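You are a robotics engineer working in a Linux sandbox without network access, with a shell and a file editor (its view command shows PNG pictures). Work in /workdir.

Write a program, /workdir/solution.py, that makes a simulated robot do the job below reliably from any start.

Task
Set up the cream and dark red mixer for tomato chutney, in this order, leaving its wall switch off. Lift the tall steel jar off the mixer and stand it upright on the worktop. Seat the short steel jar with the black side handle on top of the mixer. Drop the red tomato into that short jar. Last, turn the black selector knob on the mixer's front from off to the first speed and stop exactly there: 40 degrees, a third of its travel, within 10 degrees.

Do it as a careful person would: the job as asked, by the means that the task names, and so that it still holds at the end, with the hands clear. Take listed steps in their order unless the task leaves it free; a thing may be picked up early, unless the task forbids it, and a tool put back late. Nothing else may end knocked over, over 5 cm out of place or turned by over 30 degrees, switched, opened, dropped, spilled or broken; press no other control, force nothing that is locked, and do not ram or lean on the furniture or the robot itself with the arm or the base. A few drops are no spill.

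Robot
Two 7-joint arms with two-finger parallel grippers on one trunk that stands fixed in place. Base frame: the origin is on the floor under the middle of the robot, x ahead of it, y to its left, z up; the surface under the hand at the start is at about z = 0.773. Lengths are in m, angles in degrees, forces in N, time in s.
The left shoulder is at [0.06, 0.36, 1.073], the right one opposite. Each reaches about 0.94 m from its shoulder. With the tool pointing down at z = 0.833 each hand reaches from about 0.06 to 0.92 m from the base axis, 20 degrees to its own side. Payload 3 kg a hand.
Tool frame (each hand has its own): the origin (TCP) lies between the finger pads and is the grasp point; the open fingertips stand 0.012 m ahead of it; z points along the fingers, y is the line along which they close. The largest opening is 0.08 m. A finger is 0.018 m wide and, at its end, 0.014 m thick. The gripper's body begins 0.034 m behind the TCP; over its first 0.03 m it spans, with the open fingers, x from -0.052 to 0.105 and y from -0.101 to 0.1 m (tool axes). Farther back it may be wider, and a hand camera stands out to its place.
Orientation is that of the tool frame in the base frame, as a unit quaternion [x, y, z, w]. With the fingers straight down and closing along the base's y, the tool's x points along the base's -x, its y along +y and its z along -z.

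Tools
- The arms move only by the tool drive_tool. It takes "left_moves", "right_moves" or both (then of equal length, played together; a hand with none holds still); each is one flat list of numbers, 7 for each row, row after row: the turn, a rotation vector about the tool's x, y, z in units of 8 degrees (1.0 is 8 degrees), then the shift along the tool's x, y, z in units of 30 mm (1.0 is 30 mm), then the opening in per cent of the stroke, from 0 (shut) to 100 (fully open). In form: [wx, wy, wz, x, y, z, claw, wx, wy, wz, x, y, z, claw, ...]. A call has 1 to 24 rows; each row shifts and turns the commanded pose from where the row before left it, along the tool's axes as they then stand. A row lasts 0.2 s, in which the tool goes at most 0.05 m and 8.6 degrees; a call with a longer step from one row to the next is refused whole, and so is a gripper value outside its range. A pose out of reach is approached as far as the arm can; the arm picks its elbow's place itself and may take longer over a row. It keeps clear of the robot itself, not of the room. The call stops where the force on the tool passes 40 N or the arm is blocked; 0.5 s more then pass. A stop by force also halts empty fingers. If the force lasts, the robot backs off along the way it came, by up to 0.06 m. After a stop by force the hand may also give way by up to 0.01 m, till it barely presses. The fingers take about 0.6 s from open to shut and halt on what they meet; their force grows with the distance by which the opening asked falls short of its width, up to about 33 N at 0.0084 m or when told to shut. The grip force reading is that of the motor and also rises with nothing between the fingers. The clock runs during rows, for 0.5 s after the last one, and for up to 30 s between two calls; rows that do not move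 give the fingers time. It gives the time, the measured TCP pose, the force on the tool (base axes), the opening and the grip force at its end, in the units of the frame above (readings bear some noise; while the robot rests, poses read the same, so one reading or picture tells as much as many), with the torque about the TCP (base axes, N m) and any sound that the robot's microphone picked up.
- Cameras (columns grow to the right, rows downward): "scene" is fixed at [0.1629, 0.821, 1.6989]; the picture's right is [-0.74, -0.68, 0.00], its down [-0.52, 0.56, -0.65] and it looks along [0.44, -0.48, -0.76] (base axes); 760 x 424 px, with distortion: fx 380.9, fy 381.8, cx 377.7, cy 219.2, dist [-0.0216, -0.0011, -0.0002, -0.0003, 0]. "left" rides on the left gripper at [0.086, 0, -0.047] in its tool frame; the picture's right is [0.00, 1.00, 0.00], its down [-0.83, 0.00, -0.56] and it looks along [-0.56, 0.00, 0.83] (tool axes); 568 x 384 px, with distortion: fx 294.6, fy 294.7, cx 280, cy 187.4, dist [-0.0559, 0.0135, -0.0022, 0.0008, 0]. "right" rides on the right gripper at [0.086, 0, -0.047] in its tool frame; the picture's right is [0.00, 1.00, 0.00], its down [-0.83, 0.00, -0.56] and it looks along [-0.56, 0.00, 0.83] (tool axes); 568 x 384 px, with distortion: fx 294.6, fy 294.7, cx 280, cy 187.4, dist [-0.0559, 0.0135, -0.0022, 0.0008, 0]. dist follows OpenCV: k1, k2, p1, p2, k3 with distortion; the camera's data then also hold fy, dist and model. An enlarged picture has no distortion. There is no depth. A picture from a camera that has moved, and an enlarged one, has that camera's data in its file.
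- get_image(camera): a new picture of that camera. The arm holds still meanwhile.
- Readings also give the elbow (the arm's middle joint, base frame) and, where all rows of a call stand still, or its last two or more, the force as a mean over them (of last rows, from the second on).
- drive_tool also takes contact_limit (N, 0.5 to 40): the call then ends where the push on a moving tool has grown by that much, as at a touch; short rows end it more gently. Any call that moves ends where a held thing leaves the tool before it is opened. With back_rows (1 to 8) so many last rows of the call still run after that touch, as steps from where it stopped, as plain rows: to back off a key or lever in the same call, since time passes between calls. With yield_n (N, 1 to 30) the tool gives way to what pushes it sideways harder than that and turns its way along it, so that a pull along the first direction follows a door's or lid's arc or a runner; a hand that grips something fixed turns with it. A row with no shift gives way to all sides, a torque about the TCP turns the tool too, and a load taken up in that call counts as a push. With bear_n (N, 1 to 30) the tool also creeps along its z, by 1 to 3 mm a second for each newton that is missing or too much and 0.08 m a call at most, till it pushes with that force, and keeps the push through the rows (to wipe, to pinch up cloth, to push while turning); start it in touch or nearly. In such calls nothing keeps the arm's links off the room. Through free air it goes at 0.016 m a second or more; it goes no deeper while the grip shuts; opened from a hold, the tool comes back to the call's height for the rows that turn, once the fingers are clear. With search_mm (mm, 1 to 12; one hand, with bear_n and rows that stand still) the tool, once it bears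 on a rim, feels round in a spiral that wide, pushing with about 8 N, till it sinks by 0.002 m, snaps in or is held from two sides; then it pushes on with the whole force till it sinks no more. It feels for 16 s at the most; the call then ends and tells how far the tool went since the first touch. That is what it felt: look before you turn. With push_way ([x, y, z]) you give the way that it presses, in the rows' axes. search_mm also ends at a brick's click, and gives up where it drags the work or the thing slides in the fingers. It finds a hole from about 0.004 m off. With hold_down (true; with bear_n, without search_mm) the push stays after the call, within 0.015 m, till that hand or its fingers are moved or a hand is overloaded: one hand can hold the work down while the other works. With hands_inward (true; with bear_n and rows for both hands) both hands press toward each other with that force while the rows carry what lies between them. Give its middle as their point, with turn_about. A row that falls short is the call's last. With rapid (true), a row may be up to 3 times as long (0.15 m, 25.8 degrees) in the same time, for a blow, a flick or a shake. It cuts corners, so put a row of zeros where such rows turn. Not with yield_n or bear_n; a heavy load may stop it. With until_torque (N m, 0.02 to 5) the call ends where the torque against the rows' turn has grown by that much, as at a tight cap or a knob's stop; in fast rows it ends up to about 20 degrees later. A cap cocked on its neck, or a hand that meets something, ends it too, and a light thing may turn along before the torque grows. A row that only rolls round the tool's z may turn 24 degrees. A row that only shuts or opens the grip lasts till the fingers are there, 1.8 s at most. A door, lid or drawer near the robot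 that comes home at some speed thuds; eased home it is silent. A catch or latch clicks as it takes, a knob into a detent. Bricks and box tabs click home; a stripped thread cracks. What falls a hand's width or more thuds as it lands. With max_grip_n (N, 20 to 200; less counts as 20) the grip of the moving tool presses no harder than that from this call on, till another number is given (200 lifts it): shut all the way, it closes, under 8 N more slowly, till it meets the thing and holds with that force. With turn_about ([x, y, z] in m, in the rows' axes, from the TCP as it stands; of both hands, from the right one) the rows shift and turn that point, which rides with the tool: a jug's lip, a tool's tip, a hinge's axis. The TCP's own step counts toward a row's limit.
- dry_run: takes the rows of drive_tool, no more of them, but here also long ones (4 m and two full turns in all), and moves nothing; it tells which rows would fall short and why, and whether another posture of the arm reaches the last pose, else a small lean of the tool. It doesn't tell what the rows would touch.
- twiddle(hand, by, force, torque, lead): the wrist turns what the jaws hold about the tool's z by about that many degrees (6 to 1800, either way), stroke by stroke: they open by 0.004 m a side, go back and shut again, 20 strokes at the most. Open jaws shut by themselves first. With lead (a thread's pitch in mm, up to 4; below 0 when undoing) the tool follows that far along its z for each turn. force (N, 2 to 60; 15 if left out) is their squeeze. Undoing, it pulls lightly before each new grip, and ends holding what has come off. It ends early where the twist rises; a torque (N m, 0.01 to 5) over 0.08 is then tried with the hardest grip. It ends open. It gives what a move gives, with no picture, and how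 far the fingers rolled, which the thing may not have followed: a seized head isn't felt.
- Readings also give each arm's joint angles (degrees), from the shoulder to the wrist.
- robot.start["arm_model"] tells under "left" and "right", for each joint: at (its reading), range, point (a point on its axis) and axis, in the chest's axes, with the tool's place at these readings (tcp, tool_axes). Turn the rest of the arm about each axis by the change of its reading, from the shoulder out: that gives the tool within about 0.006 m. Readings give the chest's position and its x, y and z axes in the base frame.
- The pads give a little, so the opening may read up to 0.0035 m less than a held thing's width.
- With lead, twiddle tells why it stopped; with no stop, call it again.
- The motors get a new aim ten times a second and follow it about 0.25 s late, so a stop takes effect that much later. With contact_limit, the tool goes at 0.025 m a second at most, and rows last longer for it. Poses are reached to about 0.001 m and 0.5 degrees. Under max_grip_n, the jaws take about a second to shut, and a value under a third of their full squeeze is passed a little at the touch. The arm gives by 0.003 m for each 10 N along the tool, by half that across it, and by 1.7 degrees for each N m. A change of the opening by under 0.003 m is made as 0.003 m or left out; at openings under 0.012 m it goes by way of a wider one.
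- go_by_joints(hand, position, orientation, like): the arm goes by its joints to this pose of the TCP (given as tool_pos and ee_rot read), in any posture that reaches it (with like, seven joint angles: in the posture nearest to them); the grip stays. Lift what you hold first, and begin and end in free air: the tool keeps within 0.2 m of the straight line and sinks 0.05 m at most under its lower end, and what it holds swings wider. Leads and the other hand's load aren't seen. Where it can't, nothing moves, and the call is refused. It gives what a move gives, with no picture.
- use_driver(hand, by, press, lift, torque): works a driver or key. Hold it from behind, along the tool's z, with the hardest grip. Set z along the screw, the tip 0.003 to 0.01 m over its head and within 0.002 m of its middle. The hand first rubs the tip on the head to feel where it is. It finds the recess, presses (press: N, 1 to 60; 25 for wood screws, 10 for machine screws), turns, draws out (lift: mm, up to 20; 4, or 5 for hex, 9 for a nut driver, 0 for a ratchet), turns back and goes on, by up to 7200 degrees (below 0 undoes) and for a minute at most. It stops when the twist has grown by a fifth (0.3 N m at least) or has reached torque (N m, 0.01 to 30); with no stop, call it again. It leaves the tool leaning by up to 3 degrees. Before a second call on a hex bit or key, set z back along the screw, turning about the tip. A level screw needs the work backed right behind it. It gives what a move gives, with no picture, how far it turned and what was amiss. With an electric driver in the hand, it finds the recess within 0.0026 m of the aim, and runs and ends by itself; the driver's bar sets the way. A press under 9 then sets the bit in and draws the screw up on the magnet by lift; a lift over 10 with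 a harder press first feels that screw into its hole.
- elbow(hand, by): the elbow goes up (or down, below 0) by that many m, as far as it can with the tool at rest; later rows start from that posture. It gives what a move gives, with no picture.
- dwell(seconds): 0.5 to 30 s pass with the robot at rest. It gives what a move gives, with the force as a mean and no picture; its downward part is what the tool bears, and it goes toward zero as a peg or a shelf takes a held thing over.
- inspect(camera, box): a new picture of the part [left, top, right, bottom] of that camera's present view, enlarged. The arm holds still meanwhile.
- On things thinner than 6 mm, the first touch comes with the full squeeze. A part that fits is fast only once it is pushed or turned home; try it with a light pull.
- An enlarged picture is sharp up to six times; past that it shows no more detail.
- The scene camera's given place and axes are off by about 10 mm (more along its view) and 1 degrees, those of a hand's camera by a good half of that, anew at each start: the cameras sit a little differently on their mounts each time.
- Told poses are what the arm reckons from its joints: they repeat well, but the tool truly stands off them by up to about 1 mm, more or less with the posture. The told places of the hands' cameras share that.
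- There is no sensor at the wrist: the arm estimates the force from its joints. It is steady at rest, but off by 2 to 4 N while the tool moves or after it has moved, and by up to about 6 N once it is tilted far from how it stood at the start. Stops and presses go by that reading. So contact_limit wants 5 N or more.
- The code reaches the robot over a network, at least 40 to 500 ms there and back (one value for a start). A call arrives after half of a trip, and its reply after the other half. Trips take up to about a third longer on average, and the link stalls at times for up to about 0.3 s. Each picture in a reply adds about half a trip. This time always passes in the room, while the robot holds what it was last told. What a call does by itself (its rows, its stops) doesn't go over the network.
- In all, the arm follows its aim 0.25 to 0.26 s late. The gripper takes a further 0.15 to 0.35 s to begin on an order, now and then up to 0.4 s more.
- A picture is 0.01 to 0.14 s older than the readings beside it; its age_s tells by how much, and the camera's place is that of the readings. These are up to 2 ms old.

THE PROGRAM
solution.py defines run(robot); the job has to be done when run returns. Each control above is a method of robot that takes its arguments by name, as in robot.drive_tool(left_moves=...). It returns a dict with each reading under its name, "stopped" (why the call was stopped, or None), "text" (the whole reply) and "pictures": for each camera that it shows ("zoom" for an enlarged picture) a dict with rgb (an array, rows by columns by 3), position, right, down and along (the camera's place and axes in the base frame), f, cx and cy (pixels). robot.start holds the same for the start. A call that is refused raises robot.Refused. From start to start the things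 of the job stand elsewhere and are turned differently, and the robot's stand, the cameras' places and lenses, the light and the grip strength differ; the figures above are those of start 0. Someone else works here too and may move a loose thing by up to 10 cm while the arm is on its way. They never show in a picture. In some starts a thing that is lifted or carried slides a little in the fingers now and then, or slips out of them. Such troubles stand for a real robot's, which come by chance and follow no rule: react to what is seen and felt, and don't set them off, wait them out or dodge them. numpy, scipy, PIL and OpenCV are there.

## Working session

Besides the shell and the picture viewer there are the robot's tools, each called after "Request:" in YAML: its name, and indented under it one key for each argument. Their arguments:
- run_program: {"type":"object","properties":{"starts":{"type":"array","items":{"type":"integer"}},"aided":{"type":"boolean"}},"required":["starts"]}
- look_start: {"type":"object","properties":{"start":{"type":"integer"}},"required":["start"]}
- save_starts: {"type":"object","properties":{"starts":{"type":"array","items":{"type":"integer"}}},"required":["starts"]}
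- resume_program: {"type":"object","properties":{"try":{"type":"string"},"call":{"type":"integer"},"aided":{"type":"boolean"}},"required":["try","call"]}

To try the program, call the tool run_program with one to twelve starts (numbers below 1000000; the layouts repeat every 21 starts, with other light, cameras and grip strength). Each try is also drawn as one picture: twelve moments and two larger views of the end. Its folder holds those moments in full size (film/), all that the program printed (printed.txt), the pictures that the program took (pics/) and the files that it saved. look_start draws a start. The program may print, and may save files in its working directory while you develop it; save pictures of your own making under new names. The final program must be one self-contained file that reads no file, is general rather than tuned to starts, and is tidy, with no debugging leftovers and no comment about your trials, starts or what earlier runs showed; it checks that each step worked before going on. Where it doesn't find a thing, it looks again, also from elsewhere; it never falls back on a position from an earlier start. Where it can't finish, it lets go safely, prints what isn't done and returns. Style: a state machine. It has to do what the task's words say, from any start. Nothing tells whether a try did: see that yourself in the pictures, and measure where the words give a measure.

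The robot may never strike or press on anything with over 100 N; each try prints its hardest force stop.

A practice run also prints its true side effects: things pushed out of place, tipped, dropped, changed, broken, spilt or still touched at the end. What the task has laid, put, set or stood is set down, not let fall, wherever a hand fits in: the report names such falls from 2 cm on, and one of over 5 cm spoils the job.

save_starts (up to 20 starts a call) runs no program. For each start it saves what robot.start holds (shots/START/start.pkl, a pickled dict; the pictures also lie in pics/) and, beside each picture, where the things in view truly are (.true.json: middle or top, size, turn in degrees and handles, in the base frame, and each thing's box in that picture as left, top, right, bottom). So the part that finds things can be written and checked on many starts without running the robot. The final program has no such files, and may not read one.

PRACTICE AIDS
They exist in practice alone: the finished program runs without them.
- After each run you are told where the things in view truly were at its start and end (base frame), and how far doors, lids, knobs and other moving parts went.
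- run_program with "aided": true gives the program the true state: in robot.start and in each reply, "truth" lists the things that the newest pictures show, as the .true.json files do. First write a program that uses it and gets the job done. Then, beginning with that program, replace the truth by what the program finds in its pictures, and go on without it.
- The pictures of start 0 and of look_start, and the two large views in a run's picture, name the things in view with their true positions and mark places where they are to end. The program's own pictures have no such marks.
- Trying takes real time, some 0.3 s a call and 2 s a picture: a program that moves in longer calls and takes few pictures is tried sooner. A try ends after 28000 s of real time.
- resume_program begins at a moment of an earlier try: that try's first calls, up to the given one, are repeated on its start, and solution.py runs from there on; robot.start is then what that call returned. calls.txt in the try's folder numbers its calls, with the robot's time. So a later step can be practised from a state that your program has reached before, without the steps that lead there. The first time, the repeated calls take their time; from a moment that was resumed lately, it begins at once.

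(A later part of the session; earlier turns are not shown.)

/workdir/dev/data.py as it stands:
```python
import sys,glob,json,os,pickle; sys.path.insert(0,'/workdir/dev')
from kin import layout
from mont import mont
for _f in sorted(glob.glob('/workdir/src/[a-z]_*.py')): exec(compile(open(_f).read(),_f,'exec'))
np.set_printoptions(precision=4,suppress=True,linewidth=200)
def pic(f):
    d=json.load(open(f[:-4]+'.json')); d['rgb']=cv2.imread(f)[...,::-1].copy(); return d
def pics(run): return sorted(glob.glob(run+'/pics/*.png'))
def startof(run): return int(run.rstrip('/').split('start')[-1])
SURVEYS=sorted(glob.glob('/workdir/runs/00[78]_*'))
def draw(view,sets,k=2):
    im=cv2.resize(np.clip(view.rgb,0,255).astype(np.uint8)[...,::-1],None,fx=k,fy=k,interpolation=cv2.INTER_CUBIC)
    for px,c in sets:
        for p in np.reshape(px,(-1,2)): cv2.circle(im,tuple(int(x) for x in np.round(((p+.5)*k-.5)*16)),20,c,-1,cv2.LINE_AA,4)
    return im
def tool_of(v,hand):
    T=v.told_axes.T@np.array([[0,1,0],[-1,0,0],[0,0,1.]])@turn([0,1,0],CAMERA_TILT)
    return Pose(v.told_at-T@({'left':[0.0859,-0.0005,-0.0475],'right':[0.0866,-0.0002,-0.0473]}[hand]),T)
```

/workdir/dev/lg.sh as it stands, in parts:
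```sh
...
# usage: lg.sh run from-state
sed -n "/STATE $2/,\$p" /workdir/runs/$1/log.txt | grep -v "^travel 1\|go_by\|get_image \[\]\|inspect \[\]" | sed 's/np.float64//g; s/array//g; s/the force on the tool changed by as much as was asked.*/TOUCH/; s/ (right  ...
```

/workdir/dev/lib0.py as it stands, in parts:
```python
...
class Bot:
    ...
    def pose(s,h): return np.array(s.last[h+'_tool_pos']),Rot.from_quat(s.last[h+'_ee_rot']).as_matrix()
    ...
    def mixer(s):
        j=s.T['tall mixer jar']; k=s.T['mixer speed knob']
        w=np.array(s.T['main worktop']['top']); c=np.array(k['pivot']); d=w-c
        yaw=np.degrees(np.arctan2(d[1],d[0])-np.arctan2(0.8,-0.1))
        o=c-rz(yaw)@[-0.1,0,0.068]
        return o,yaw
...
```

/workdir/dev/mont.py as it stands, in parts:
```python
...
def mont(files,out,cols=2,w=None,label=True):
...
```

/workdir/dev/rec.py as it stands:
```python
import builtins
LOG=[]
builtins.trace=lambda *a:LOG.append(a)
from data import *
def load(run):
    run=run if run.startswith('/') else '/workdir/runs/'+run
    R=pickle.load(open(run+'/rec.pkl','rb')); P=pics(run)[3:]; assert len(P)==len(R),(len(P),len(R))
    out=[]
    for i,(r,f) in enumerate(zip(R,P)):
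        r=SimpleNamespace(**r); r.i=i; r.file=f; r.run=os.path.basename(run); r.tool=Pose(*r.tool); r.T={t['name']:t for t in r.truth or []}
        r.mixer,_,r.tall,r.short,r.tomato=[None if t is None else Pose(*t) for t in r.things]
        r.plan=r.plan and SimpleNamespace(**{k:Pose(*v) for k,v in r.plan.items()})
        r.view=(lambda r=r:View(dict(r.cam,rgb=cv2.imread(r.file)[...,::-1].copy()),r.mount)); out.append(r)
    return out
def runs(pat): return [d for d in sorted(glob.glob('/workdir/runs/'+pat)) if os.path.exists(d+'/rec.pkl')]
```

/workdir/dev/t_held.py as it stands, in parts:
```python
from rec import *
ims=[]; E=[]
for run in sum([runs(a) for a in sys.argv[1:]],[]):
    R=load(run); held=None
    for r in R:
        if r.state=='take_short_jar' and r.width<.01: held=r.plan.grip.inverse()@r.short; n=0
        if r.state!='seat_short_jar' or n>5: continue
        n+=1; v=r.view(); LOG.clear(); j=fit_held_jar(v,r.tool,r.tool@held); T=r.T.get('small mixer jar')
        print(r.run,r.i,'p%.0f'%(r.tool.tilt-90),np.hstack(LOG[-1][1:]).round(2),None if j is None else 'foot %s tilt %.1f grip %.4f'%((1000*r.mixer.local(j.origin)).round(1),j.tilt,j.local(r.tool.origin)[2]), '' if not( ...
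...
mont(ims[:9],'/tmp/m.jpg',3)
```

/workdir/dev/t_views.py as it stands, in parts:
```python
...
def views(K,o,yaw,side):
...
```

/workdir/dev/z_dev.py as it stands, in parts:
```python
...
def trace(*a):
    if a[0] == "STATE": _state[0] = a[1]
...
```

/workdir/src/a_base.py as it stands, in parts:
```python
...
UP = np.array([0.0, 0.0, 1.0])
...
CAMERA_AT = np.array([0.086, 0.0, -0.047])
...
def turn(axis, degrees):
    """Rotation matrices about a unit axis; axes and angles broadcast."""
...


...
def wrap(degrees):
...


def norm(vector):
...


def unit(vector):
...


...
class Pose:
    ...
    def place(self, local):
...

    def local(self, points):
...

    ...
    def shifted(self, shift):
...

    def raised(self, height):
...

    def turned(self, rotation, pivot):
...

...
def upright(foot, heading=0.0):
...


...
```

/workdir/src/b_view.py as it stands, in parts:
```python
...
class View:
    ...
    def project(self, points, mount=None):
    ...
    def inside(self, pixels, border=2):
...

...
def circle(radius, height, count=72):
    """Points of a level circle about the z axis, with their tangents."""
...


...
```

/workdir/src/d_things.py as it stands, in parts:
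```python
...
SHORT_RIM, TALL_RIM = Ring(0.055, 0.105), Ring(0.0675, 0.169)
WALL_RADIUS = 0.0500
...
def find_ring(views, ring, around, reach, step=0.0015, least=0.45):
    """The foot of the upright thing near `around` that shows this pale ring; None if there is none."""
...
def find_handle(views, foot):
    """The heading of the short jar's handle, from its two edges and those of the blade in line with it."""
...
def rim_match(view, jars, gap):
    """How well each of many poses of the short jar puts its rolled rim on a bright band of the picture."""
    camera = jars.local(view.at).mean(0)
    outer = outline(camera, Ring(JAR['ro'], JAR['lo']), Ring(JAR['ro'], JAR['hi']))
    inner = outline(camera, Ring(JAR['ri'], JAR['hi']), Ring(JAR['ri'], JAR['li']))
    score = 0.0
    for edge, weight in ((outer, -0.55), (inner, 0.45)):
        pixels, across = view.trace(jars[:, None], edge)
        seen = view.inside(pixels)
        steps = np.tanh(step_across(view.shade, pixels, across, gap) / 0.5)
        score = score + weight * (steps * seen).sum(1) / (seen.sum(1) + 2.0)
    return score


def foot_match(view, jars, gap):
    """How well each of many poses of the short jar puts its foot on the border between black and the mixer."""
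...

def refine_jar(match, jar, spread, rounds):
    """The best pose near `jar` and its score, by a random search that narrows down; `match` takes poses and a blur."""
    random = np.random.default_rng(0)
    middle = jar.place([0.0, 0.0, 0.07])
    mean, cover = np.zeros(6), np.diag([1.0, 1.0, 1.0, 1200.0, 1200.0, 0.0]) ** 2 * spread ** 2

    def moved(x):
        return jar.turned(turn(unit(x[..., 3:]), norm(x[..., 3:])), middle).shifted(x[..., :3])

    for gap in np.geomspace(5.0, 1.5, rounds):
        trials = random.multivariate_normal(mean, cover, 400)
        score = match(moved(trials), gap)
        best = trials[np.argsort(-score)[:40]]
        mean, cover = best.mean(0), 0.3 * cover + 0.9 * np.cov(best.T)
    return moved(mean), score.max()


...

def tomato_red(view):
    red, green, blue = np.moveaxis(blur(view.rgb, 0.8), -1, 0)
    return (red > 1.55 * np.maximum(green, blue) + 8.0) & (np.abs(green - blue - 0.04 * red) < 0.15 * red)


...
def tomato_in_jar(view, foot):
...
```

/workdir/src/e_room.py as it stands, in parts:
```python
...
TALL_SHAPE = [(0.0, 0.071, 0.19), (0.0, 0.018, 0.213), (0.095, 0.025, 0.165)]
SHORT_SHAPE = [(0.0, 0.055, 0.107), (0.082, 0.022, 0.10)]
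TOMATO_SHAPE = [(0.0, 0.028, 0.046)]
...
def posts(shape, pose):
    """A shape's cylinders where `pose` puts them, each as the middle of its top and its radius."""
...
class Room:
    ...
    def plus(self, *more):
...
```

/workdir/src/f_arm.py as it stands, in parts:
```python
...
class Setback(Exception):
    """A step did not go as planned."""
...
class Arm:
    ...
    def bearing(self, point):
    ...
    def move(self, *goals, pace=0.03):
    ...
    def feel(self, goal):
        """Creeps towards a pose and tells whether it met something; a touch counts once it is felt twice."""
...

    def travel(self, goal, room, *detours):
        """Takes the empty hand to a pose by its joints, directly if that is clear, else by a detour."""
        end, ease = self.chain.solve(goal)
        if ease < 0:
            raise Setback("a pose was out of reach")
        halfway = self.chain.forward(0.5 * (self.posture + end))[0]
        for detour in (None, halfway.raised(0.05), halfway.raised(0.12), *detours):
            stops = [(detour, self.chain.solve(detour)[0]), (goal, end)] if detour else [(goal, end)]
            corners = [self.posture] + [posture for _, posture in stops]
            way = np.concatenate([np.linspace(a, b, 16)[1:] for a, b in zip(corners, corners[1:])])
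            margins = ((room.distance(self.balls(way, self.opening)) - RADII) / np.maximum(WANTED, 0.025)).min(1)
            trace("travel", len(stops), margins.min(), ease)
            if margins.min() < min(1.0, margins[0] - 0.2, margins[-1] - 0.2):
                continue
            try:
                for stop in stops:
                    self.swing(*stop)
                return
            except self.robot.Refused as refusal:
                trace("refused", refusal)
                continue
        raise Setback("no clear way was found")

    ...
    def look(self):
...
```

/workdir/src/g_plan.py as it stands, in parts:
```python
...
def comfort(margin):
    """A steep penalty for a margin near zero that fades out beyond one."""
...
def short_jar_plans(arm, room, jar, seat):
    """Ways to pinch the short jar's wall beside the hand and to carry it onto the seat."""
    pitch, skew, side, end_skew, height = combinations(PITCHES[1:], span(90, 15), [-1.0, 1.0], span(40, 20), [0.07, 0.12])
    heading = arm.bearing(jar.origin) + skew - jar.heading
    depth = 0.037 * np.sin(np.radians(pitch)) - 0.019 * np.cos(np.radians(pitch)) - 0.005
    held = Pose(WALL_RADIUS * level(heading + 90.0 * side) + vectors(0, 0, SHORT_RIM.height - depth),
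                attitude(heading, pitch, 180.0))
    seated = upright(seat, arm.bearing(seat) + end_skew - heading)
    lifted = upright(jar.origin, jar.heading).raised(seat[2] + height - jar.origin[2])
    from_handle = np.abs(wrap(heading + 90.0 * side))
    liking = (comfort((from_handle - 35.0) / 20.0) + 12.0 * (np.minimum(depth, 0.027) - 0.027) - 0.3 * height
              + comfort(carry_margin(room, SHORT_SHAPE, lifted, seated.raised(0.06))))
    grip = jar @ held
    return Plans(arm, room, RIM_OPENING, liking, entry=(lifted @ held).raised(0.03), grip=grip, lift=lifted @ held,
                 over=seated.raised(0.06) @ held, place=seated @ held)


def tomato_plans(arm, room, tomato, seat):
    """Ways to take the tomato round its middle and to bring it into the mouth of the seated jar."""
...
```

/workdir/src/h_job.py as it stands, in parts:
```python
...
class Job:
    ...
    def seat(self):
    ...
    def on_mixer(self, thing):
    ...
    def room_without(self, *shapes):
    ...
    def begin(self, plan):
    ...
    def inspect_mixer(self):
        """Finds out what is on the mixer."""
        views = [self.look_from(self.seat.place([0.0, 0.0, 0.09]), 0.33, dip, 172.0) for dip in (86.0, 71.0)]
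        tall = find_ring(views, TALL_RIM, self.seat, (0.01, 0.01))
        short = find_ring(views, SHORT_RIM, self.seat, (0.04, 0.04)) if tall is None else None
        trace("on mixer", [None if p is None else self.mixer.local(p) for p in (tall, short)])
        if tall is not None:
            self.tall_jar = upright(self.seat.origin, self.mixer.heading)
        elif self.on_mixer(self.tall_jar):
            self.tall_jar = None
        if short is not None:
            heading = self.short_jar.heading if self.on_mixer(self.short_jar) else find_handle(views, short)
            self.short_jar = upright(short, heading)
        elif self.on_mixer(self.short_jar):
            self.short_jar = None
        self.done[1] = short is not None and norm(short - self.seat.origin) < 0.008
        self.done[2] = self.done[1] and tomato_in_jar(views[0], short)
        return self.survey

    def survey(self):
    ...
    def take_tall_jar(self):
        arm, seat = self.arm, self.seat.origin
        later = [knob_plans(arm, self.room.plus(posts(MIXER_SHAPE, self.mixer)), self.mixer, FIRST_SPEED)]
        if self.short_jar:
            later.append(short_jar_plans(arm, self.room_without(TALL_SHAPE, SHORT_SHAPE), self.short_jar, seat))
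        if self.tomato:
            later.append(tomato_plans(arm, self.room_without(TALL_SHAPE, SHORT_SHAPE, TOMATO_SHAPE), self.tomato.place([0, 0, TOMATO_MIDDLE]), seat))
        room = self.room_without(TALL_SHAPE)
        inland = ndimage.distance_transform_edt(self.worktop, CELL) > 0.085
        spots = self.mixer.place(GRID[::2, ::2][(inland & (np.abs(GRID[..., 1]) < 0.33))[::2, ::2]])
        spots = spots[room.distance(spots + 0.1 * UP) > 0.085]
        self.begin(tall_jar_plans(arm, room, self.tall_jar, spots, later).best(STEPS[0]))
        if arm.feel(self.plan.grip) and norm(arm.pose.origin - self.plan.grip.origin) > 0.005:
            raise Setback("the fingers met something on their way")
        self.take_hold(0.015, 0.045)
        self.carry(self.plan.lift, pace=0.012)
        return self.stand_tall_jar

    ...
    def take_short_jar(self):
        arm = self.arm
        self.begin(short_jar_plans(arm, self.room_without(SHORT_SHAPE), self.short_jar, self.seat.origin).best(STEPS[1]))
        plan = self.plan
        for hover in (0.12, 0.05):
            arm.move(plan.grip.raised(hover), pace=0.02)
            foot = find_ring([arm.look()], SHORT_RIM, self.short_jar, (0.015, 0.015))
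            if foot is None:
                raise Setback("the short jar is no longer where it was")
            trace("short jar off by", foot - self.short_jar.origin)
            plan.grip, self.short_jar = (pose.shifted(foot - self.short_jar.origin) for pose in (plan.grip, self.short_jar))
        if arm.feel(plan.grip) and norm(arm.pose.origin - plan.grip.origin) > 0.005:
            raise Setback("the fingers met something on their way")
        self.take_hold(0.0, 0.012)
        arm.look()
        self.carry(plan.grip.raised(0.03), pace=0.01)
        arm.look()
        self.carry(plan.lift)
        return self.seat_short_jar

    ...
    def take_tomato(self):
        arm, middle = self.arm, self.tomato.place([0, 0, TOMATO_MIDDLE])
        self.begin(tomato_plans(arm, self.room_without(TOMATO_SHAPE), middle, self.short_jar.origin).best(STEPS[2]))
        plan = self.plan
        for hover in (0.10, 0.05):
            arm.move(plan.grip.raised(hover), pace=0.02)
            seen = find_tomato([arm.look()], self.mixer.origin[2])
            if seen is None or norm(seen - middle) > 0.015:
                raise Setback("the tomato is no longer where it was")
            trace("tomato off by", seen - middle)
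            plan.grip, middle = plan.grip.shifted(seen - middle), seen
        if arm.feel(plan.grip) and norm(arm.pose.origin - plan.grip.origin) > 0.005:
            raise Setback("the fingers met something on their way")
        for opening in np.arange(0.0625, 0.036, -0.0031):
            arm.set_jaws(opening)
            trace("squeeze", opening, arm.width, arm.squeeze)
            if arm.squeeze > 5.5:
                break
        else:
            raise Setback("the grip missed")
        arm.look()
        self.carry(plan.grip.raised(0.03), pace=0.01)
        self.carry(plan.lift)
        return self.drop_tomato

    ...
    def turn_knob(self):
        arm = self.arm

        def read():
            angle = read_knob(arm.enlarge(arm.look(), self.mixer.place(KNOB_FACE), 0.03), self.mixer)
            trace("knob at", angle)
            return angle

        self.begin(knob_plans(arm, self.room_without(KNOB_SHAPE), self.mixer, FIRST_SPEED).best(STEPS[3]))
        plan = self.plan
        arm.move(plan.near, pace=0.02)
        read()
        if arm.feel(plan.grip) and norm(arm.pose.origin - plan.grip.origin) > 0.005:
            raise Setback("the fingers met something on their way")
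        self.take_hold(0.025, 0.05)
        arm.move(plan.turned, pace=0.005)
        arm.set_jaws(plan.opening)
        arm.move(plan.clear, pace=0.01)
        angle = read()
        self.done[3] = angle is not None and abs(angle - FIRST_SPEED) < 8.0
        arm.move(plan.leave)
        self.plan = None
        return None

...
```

Request:
run_program:
  starts: [1,4,15]
  aided: true

```text
start 1: the program ran to its end; ended at 193 s after 132 calls; force stops 0; side effects: none; picture: runs/025_start1/film.png
truly, at the start (base frame, m): tall mixer jar middle [0.841, -0.077, 1.015], turned -3.0 degrees; main worktop top [0.663, 0.735, 0.77], turned -3.0 degrees; small mixer jar middle [0.481, 0.034, 0.822], turned 24.0 degrees; mixer jar seat top [0.817, -0.075, 0.929], turned -3.0 degrees; ripe tomato middle [0.407, -0.101, 0.788], turned 14.0 degrees; mixer speed knob middle [0.705, -0.069, 0.837], turned to 0.0 degrees (shut 0.0, open 120.0); tall mixer jar lid middle [0.817, -0.075, 1.121], turned -3.0 degrees; pressure cooker lid middle [0.541, -0.407, 1.065], turned 147.0 degrees; pressure cooker middle [0.551, -0.413, 0.967], turned 147.0 degrees; puri press lid middle [0.661, 0.407, 0.893], turned to 110.0 degrees (shut 0.0, open 110.0); mixer grinder middle [0.817, -0.075, 0.86], turned -93.0 degrees; kadhi ladle middle [0.965, 0.357, 1.244], turned -93.0 degrees
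truly, at the end (base frame, m): tall mixer jar middle [0.413, 0.281, 0.855], turned 38.0 degrees; main worktop top [0.663, 0.735, 0.77], turned -3.0 degrees; small mixer jar middle [0.832, -0.059, 0.982], turned 52.0 degrees; mixer jar seat top [0.817, -0.075, 0.929], turned -3.0 degrees; ripe tomato middle [0.407, -0.101, 0.788], turned 14.0 degrees; mixer speed knob middle [0.705, -0.069, 0.837], turned to 0.0 degrees (shut 0.0, open 120.0); tall mixer jar lid middle [0.394, 0.267, 0.961], turned 38.0 degrees
truly, parts that move: mixer speed knob turns from 0 (shut) to 120 (open) degrees: 0 at the start, 0 to 0 on the way, 0 at the end; puri press lid turns from 0 (shut) to 110 (open) degrees: 110 at the start, 110 to 110 on the way, 110 at the end; mixer wall switch turns from -11 (shut) to 11 (open) degrees: -11 at the start, -11 to -11 on the way, -11 at the end; mixer coupler turns from 0 (shut) to 360 (open) degrees: -0 at the start, -0 to -0 on the way, -0 at the end; top ladle drawer slides from 0 (shut) to 430 (open) mm: 0 at the start, 0 to 0 on the way, 0 at the end; middle ladle drawer slides from 0 (shut) to 430 (open) mm: 48 at the start, 48 to 48 on the way, 48 at the end
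Setback in take_tomato: there is no way to drop the tomato into the short jar
Setback in take_tomato: there is no way to drop the tomato into the short jar
Setback in take_tomato: there is no way to drop the tomato into the short jar
Not done: drop the tomato into the short jar
Not done: turn the knob to the first speed

start 4: the program ran to its end; ended at 196 s after 115 calls; force stops 0; side effects: none; picture: runs/025_start4/film.png
truly, at the start (base frame, m): tall mixer jar middle [0.91, -0.352, 1.018], turned 0.0 degrees; main worktop top [0.683, 0.447, 0.773], turned 0.0 degrees; small mixer jar middle [0.472, -0.108, 0.826], turned 104.0 degrees; mixer jar seat top [0.885, -0.352, 0.933], turned 0.0 degrees; ripe tomato middle [0.464, -0.418, 0.791], turned -169.0 degrees; mixer speed knob middle [0.774, -0.353, 0.841], turned to 0.0 degrees (shut 0.0, open 120.0); puri press lid middle [0.701, 0.12, 0.897], turned to 110.0 degrees (shut 0.0, open 110.0); tall mixer jar lid middle [0.885, -0.352, 1.125], turned 0.0 degrees; pressure cooker lid middle [0.63, -0.7, 1.069], turned 150.0 degrees; brass mortar middle [0.664, -0.023, 0.816], turned 0.0 degrees; small mixer jar lid middle [0.484, 0.146, 0.794], turned 0.0 degrees; pressure cooker middle [0.64, -0.706, 0.97], turned 150.0 degrees
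truly, at the end (base frame, m): tall mixer jar middle [0.646, -0.173, 0.858], turned 2.0 degrees; main worktop top [0.683, 0.447, 0.773], turned 0.0 degrees; small mixer jar middle [0.472, -0.108, 0.826], turned 104.0 degrees; mixer jar seat top [0.885, -0.352, 0.933], turned 0.0 degrees; ripe tomato middle [0.464, -0.418, 0.791], turned -169.0 degrees; mixer speed knob middle [0.774, -0.353, 0.841], turned to 0.0 degrees (shut 0.0, open 120.0); tall mixer jar lid middle [0.622, -0.174, 0.965], turned 2.0 degrees; brass mortar middle [0.664, -0.023, 0.816], turned 0.0 degrees
truly, parts that move: mixer speed knob turns from 0 (shut) to 120 (open) degrees: 0 at the start, 0 to 0 on the way, 0 at the end; puri press lid turns from 0 (shut) to 110 (open) degrees: 110 at the start, 110 to 110 on the way, 110 at the end; mixer wall switch turns from -11 (shut) to 11 (open) degrees: -11 at the start, -11 to -11 on the way, -11 at the end; coconut scraper crank turns from 0 (shut) to 360 (open) degrees: -0.4 at the start, -0.4 to -0.4 on the way, -0.4 at the end; mixer coupler turns from 0 (shut) to 360 (open) degrees: -0 at the start, -0 to -0 on the way, -0 at the end; top ladle drawer slides from 0 (shut) to 430 (open) mm: 51 at the start, 51 to 51 on the way, 51 at the end
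Setback in take_short_jar: the short jar is no longer where it was
Setback in take_short_jar: the short jar is no longer where it was
Setback in take_short_jar: the short jar is no longer where it was
Not done: seat the short jar on the mixer
Not done: drop the tomato into the short jar
Not done: turn the knob to the first speed

start 15: the program ran to its end; ended at 216 s after 132 calls; force stops 0; side effects: none; picture: runs/025_start15/film.png
truly, at the start (base frame, m): tall mixer jar middle [0.898, 0.043, 1.029], turned 2.0 degrees; main worktop top [0.647, 0.835, 0.784], turned 2.0 degrees; small mixer jar middle [0.608, 0.148, 0.837], turned 96.0 degrees; ripe tomato middle [0.507, 0.368, 0.802], turned -99.0 degrees; mixer speed knob middle [0.762, 0.039, 0.852], turned to 0.0 degrees (shut 0.0, open 120.0); pressure cooker lid middle [0.629, -0.313, 1.08], turned 152.0 degrees; tall mixer jar lid middle [0.874, 0.042, 1.136], turned 2.0 degrees; pressure cooker middle [0.639, -0.318, 0.981], turned 152.0 degrees; puri press lid middle [0.675, 0.509, 0.908], turned to 110.0 degrees (shut 0.0, open 110.0)
truly, at the end (base frame, m): tall mixer jar middle [0.461, -0.138, 0.869], turned -14.0 degrees; main worktop top [0.647, 0.835, 0.784], turned 2.0 degrees; small mixer jar middle [0.894, 0.056, 0.997], turned 33.0 degrees; mixer jar seat top [0.874, 0.042, 0.944], turned 2.0 degrees; ripe tomato middle [0.507, 0.368, 0.802], turned -99.0 degrees; mixer speed knob middle [0.762, 0.039, 0.852], turned to 0.0 degrees (shut 0.0, open 120.0); pressure cooker lid middle [0.629, -0.313, 1.08], turned 152.0 degrees; tall mixer jar lid middle [0.437, -0.132, 0.976], turned -14.0 degrees
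truly, parts that move: mixer speed knob turns from 0 (shut) to 120 (open) degrees: 0 at the start, 0 to 0 on the way, 0 at the end; puri press lid turns from 0 (shut) to 110 (open) degrees: 110 at the start, 110 to 110 on the way, 110 at the end; mixer wall switch turns from -11 (shut) to 11 (open) degrees: -11 at the start, -11 to -11 on the way, -11 at the end; large burner knob turns from 0 (shut) to 160 (open) degrees: 0 at the start, 0 to 0 on the way, 0 at the end; top ladle drawer slides from 0 (shut) to 430 (open) mm: 0 at the start, 0 to 0 on the way, 0 at the end; mixer coupler turns from 0 (shut) to 360 (open) degrees: -0 at the start, -0 to -0 on the way, -0 at the end; coconut scraper crank turns from 0 (shut) to 360 (open) degrees: -0.4 at the start, -0.4 to -0.4 on the way, -0.4 at the end
Setback in take_tomato: there is no way to drop the tomato into the short jar
Setback in take_tomato: there is no way to drop the tomato into the short jar
Setback in take_tomato: there is no way to drop the tomato into the short jar
Not done: drop the tomato into the short jar
Not done: turn the knob to the first speed
```

```bash
cd /workdir && grep -h "^ring\|off by\|^plan\|SETB" runs/025_start4/log.txt | sed 's/np.float64//g' | sed -n 7,14p; python3 dev/t_held.py 025_start1 025_start15; grep -h "down\|^  *off" runs/025_*/log.txt; python3 - <<'E'
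import sys; sys.path.insert(0,'/workdir/dev')
from rec import *
R=[r for r in load('025_start4') if r.state=='take_short_jar'][:2]; Q=[r for r in load('025_start15') if r.state=='seat_short_jar']
mont([draw(r.view(),[(r.view().project(r.short.place(circle(*SHORT_RIM)[0])),(0,0,255))],1) for r in R]+[cv2.imread(Q[0].file)],'/tmp/m.jpg',3)
E
```

```text
ring 0.055 0.89
plan seat the short jar on the mixer 2340 -0.1955 24.5863 2.459 [('grip', (75.0), (-151.0)), ('place', (75.0), (-130.0))]
ring 0.055 0.83
short jar off by [ 0.0004 -0.0003  0.    ]
ring 0.055 0.41
SETBACK the short jar is no longer where it was
ring 0.0675 0.17
ring 0.055 0.2
025_start1 26 p80 [ 1.22  0.65  0.6  -0.03] foot [ -3.   -5.4 217.5] tilt 3.6 grip 0.0766 err [ 1.1 -0.5 -0.5] true tilt 4
025_start1 27 p79 [ 1.01  0.61  0.42 -0.02] foot [  0.4   2.  204.6] tilt 0.8 grip 0.0779 err [ 2.2  1.3 -0.5] true tilt 0
025_start1 28 p82 [ 1.09  0.62  0.47 -0.  ] foot [ -1.    1.5 169.1] tilt 5.9 grip 0.0722 err [2.2 0.6 6.5] true tilt 2
025_start15 26 p60 [ 1.19  0.59  0.62 -0.03] foot [  0.7   7.6 217.5] tilt 4.3 grip 0.0859 err [-0.5 -2.6  0.8] true tilt 5
025_start15 27 p58 [ 0.46  0.13  0.38 -0.05] None 
025_start15 28 p57 [ 1.2   0.68  0.58 -0.06] foot [  1.9   3.1 161.8] tilt 1.7 grip 0.0857 err [ 3.  -0.8  1.9] true tilt 0
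tall jar down 0.0011
short jar down -0.0054
tall jar down 0.0016
    off [-1.2  0.5 -0.9] [ 0.2  0.3 -0. ]
short jar down 0.0033
    off [-1.1  1.1 -0.1] [-0.1 -0.2 -0.1]
    off [-1.4 -0.1 -0.7] [-0.2 -0.   0.2]
tall jar down 0.0003
```

View /tmp/m.jpg

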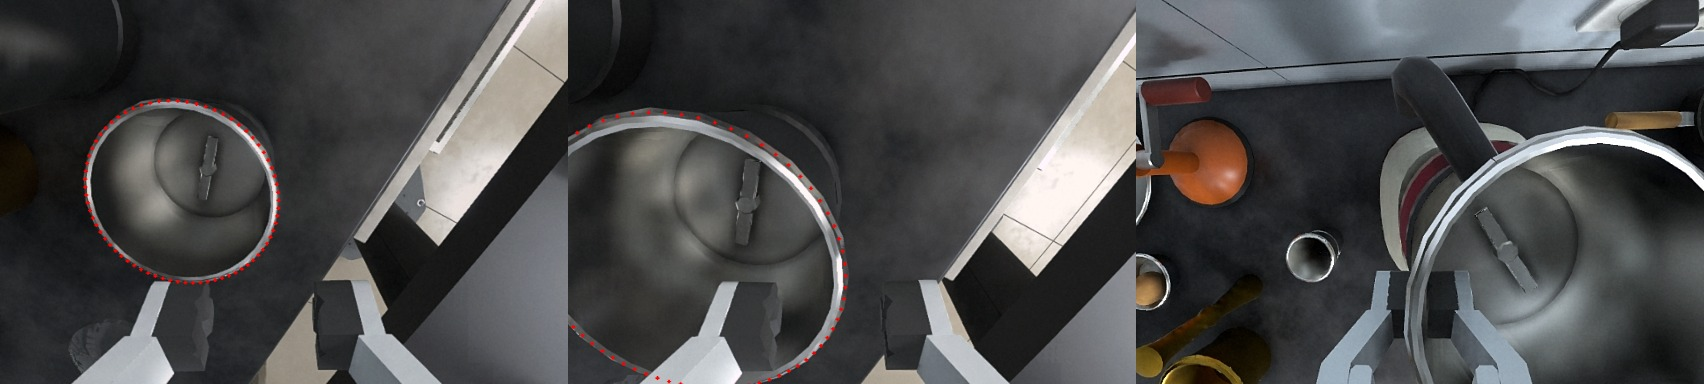

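```bash
cd /workdir && python3 - <<'E'
p='src/d_things.py'; s=open(p).read()
a=s.index('def refine_jar'); b=s.index('def tomato_red')
s=s[:a]+'''def search(rate, spread, count):
    """The numbers that `rate` likes best, and their score, by a random search that narrows down."""
    random = np.random.default_rng(0)
    trials = random.normal(0.0, spread, (count, len(spread)))
    for gap in np.geomspace(3.5, 1.3, 16):
        score = rate(trials, gap)
        best = trials[np.argsort(-score)[:60]]
        steps = random.multivariate_normal(0 * best[0], 0.6 * np.cov(best.T) + np.diag(spread) ** 2 / 2000.0, 600)
        trials = np.r_[best, best[random.integers(30, size=len(steps))] + steps]
    return best[:10].mean(0), score.max()


def fit_held_jar(view, tool, guess):
    """The pose of the short jar over the mixer, where it may have slid and swung in the fingers; None if unseen."""
    across, axis = tool.axes[:, 1], guess.axes[:, 2]
    along = unit(np.cross(across, axis))

    def moved(x):
        swing = turn(across, x[..., 0]) @ turn(along, x[..., 1])
        return guess.shifted(x[..., 2:] @ [axis, along, across]).turned(swing, tool.origin)

    def rate(trials, gap):
        jars = moved(trials)
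        wall, lean = norm(jars.local(tool.origin)[:, :2]) - WALL_RADIUS, jars.axes[..., 2] @ across
        strain = (wall / 0.002) ** 2 + (lean / 0.08) ** 2
        return rim_match(view, jars, 2.0 * gap) + foot_match(view, jars, 1.2 * gap) - 0.02 * strain

    x, score = search(rate, [9.0, 3.5, 0.008, 0.005, 0.001], 20000)
    trace("fit", score, rim_match(view, moved(x)[None], 2.6), foot_match(view, moved(x)[None], 1.5))
    return moved(x) if score > 0.6 else None


def fit_standing_jar(views, guess, reach, rise=0.0005, tilt=0.3):
    """The pose of the short jar by its rim, about as far from `guess` as the other figures say; None if unseen."""
    def moved(x):
        swing = turn([1, 0, 0], x[..., 3]) @ turn([0, 1, 0], x[..., 4])
        return guess.turned(swing, guess.place(SHORT_RIM.height * UP)).shifted(x[..., :3])

    def rate(trials, gap):
        return np.mean([rim_match(view, moved(trials), gap) for view in views], 0) - 0.0001 * moved(trials).tilt ** 2

    x, score = search(rate, [reach, reach, rise, tilt, tilt], 6000)
    trace("standing", score, x)
    return moved(x) if score > 0.35 else None


'''+s[b:]
s=s.replace('''    for edge, weight in ((outer, -0.55), (inner, 0.45)):
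        pixels, across = view.trace(jars[:, None], edge)
''','''    for (points, tangents), weight in ((outer, -0.55), (inner, 0.45)):
        shown = view.inside(view.project(jars[:20, None].place(points))).any(0)
        pixels, across = view.trace(jars[:, None], (points[shown], tangents[shown]))
''')
open(p,'w').write(s)

p='src/g_plan.py'; s=open(p).read()
s=s.replace('''    from_handle = np.abs(wrap(heading + 90.0 * side))
    liking = (comfort((from_handle - 35.0) / 20.0) +''','''    from_handle = np.minimum(np.abs(bearing(held.origin)) - 35.0, np.abs(bearing(held.place(CAMERA_AT))) - 50.0)
    liking = (comfort(from_handle / 20.0) +''')
open(p,'w').write(s)

p='src/e_room.py'; s=open(p).read()
s=s.replace("SHORT_SHAPE = [(0.0, 0.055, 0.107), (0.082, 0.022, 0.10)]","HANDLE_SHAPE = [(0.068, 0.012, 0.096), (0.092, 0.013, 0.096)]\nSHORT_SHAPE = [(0.0, 0.055, 0.107)] + HANDLE_SHAPE")
open(p,'w').write(s)

p='src/h_job.py'; s=open(p).read()
s=s.replace('''            arm.move(plan.grip.raised(hover), pace=0.02)
            foot = find_ring([arm.look()], SHORT_RIM, self.short_jar, (0.015, 0.015))
            if foot is None:
                raise Setback("the short jar is no longer where it was")
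            trace("short jar off by", foot - self.short_jar.origin)
            plan.grip, self.short_jar = (pose.shifted(foot - self.short_jar.origin) for pose in (plan.grip, self.short_jar))
''','''            arm.creep(plan.grip.raised(hover))
            seen = fit_standing_jar([arm.look()], self.short_jar, 0.006)
            if seen is None or norm(seen.origin - self.short_jar.origin) > 0.015:
                raise Setback("the short jar is no longer where it was")
            plan.grip, self.short_jar = (pose.shifted(seen.origin - self.short_jar.origin) for pose in (plan.grip, self.short_jar))
''')
s=s.replace("            arm.move(plan.grip.raised(hover), pace=0.02)\n","            arm.creep(plan.grip.raised(hover))\n")
s=s.replace('''        if arm.feel(self.plan.grip) and norm(arm.pose.origin - self.plan.grip.origin) > 0.005:
            raise Setback("the fingers met something on their way")
''',"        arm.creep(self.plan.grip)\n")
s=s.replace('''        if arm.feel(plan.grip) and norm(arm.pose.origin - plan.grip.origin) > 0.005:
            raise Setback("the fingers met something on their way")
''',"        arm.creep(plan.grip)\n")
s=s.replace("arm.move(plan.near, pace=0.02)","arm.creep(plan.near)")
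s=s.replace('''        self.begin(tomato_plans(arm, self.room_without(TOMATO_SHAPE), middle,''','''        room = self.room_without(TOMATO_SHAPE, SHORT_SHAPE).plus(posts(HANDLE_SHAPE, self.short_jar))
        self.begin(tomato_plans(arm, room, middle,''')
a=s.index("        short = find_ring(views, SHORT_RIM, self.seat, (0.04"); b=s.index("        return self.survey\n")
s=s[:a]+'''        seated = find_ring(views, SHORT_RIM, self.seat, (0.012, 0.012))
        self.done[1] = seated is not None and norm(seated - self.seat.origin) < 0.008
        self.done[2] = self.done[1] and tomato_in_jar(views[0], seated)
        short = upright(seated) if self.done[1] else None
        if tall is None and short is None:
            short = fit_standing_jar(views, self.seat.raised(0.012), 0.02, 0.01, 8.0)
        trace("on mixer", tall, self.done, short and (self.seat.local(short.origin), short.tilt))
        if tall is not None or self.on_mixer(self.tall_jar):
            self.tall_jar = None if tall is None else self.seat
        self.short_jar = short and short @ upright(np.zeros(3), find_handle(views, short.origin))
'''+s[b:]
open(p,'w').write(s)

p='src/f_arm.py'; s=open(p).read()
s=s.replace('''    def travel(self''','''    def creep(self, goal):
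        """Creeps to a pose where nothing should be in the way."""
        if self.feel(goal) and norm(self.pose.origin - goal.origin) > 0.005:
            raise Setback("the hand met something on its way")

    def travel(self''')
open(p,'w').write(s)
E
time python3 dev/t_held.py 023_start1 025_start1 025_start15;  python3 - <<'E'
import sys; sys.path.insert(0,'/workdir/dev')
from rec import *
for run in runs('02[235]_*'):
  R=load(run); n=0
  for r in R[:45]:
    LOG.clear()
    if r.state=='take_short_jar' and r.width>.02: j=fit_standing_jar([r.view()],r.short,.006); print(r.run,r.i,LOG[0][1].round(2),LOG[0][2])
    if r.state=='inspect_mixer' and R[r.i-1].state!=r.state:
        j=fit_standing_jar([r.view(),R[r.i+1].view()],r.mixer.raised(.172),.02,.01,8.); print(r.run,r.i,'INSPECT',LOG[0][1].round(2),LOG[0][2],j and (j.origin,r.T['small mixer jar']['centre']))
E
```

```text
023_start1 26 p80 [1.23 0.64 0.61] foot [ -1.9  -5.9 215.4] tilt 3.6 grip 0.0770 err [ 1.6  0.1 -1.2] true tilt 4
023_start1 27 p76 [1.1  0.64 0.47] foot [ -2.6 -11.6 195.9] tilt 7.7 grip 0.0766 err [ 1.1  0.1 -0.9] true tilt 8
023_start1 28 p76 [1.11 0.64 0.47] foot [  2.5  -8.5 180.2] tilt 6.9 grip 0.0770 err [ 3.2 -0.5  0.6] true tilt 7
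023_start1 29 p76 [1.15 0.64 0.52] foot [ -0.2  -8.9 198.6] tilt 7.0 grip 0.0770 err [ 1.3 -0.2 -1.4] true tilt 7
023_start1 30 p73 [1.16 0.63 0.53] foot [ 15.1  -6.7 206.7] tilt 6.8 grip 0.0766 err [ 1.6 -0.5  0.7] true tilt 7
023_start1 31 p73 [1.15 0.65 0.52] foot [ 15.2  -8.2 181.1] tilt 7.1 grip 0.0769 err [ 1.5 -0.7 -1.1] true tilt 7
025_start1 26 p80 [1.23 0.65 0.6 ] foot [ -3.   -5.4 217.1] tilt 3.6 grip 0.0769 err [ 1.  -0.4 -0.8] true tilt 4
025_start1 27 p79 [1.05 0.62 0.43] foot [  0.4   1.7 205. ] tilt 0.9 grip 0.0775 err [ 2.2  0.9 -0. ] true tilt 0
025_start1 28 p82 [1.09 0.64 0.44] foot [ -2.3   2.2 164.6] tilt 4.8 grip 0.0760 err [0.5 2.3 2. ] true tilt 2
025_start15 26 p60 [1.27 0.65 0.63] foot [  0.8   7.5 217.6] tilt 4.2 grip 0.0859 err [-0.5 -2.6  0.9] true tilt 5
025_start15 27 p58 [1.2  0.65 0.55] foot [ -0.9   0.4 205.2] tilt 0.2 grip 0.0853 err [ 0.3 -3.1  1.6] true tilt 2
025_start15 28 p57 [1.24 0.68 0.58] foot [  1.9   3.1 160.9] tilt 1.8 grip 0.0865 err [ 3.1 -0.8  1. ] true tilt 0
022_start1 6 INSPECT 0.15 [-0.0005  0.0147  0.0495 -2.7713 -4.8773] None
022_start1 14 INSPECT 0.21 [ -0.0073  -0.0007   0.0023  -7.1305 -12.6605] None
022_start1 22 0.83 [ 0.001  -0.0014 -0.0009  1.0844  1.0765]
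022_start1 23 0.14 [-0.0275 -0.006  -0.0009  2.3302 -1.8462]
023_start1 6 INSPECT 0.14 [-0.0003  0.015   0.0495 -2.9871 -3.4207] None
023_start1 14 INSPECT 0.19 [ -0.0079   0.       0.0016  -2.0156 -13.0911] None
023_start1 22 0.82 [ 0.0012 -0.0017 -0.0006  0.9311  1.1239]
023_start1 23 0.69 [ 0.0009 -0.0013  0.0005  0.6453  0.5676]
023_start1 35 INSPECT 0.72 [ 0.036  -0.0094  0.0097  0.187   0.2407] (array([ 0.8524, -0.0847,  0.9511]), [0.866, -0.066, 1.004])
023_start1 43 INSPECT 0.72 [ 0.0361 -0.0093  0.0091  0.8842 -0.3797] (array([ 0.8535, -0.0832,  0.9504]), [0.866, -0.066, 1.004])
025_start1 6 INSPECT 0.15 [-0.0007  0.015   0.048  -1.2314 -4.7516] None
025_start1 14 INSPECT 0.21 [ -0.0074  -0.0003   0.0011  -5.8231 -11.5543] None
025_start1 22 0.83 [ 0.001  -0.0015 -0.0004  1.1867  1.1841]
025_start1 23 0.69 [ 0.001  -0.0008  0.0005  0.7107  0.8067]
025_start1 29 INSPECT 0.8 [ 0.002  -0.0024 -0.0136  0.2009  0.2471] (array([ 0.8186, -0.0776,  0.9275]), [0.832, -0.059, 0.982])
025_start1 37 INSPECT 0.81 [ 0.0022 -0.0027 -0.0133 -0.3313  0.639 ] (array([ 0.818 , -0.0788,  0.9278]), [0.832, -0.059, 0.982])
025_start15 6 INSPECT 0.11 [ 0.0192  0.0189  0.0013  2.6977 -1.742 ] None
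025_start15 14 INSPECT 0.23 [-0.0077  0.0047  0.012  -1.4578 -1.8551] None
025_start15 22 0.79 [-0.0011  0.0008  0.0005  0.5716  0.6789]
025_start15 23 0.81 [-0.0002 -0.0001  0.0015  0.1458  0.4957]
025_start15 29 INSPECT 0.84 [ 0.0009  0.0001 -0.0143 -0.2531 -0.704 ] (array([0.8753, 0.0412, 0.9417]), [0.894, 0.056, 0.997])
025_start15 37 INSPECT 0.83 [ 0.0009  0.     -0.0143 -0.1784 -0.8434] (array([0.8756, 0.0413, 0.9418]), [0.894, 0.056, 0.997])
025_start4 6 INSPECT 0.14 [-0.0029  0.0141  0.0418  6.0494 -5.0731] None
025_start4 14 INSPECT 0.2 [-0.0061 -0.0013 -0.0016  2.053   4.0212] None
025_start4 22 0.81 [ 0.0002  0.0005  0.0001 -0.9229 -0.9177]
025_start4 23 0.56 [ 0.0005  0.0013  0.0012 -0.9304  0.2438]
025_start4 24 INSPECT 0.19 [-0.0061 -0.0013 -0.0017  1.6313  4.1469] None
025_start4 32 0.8 [ 0.0008  0.0003  0.0001 -0.9884 -0.4027]
025_start4 33 0.55 [ 0.0004  0.0017  0.0009 -0.7671  0.3542]
025_start4 34 INSPECT 0.2 [-0.0066 -0.0034  0.0049  4.4518  9.4926] None
025_start4 42 0.8 [ 0.0005  0.0006 -0.     -0.9307 -0.5851]
025_start4 43 0.54 [ 0.0003  0.0014  0.001  -0.638   0.4215]
real	0m8.551s
user	0m8.166s
sys	0m0.538s
```

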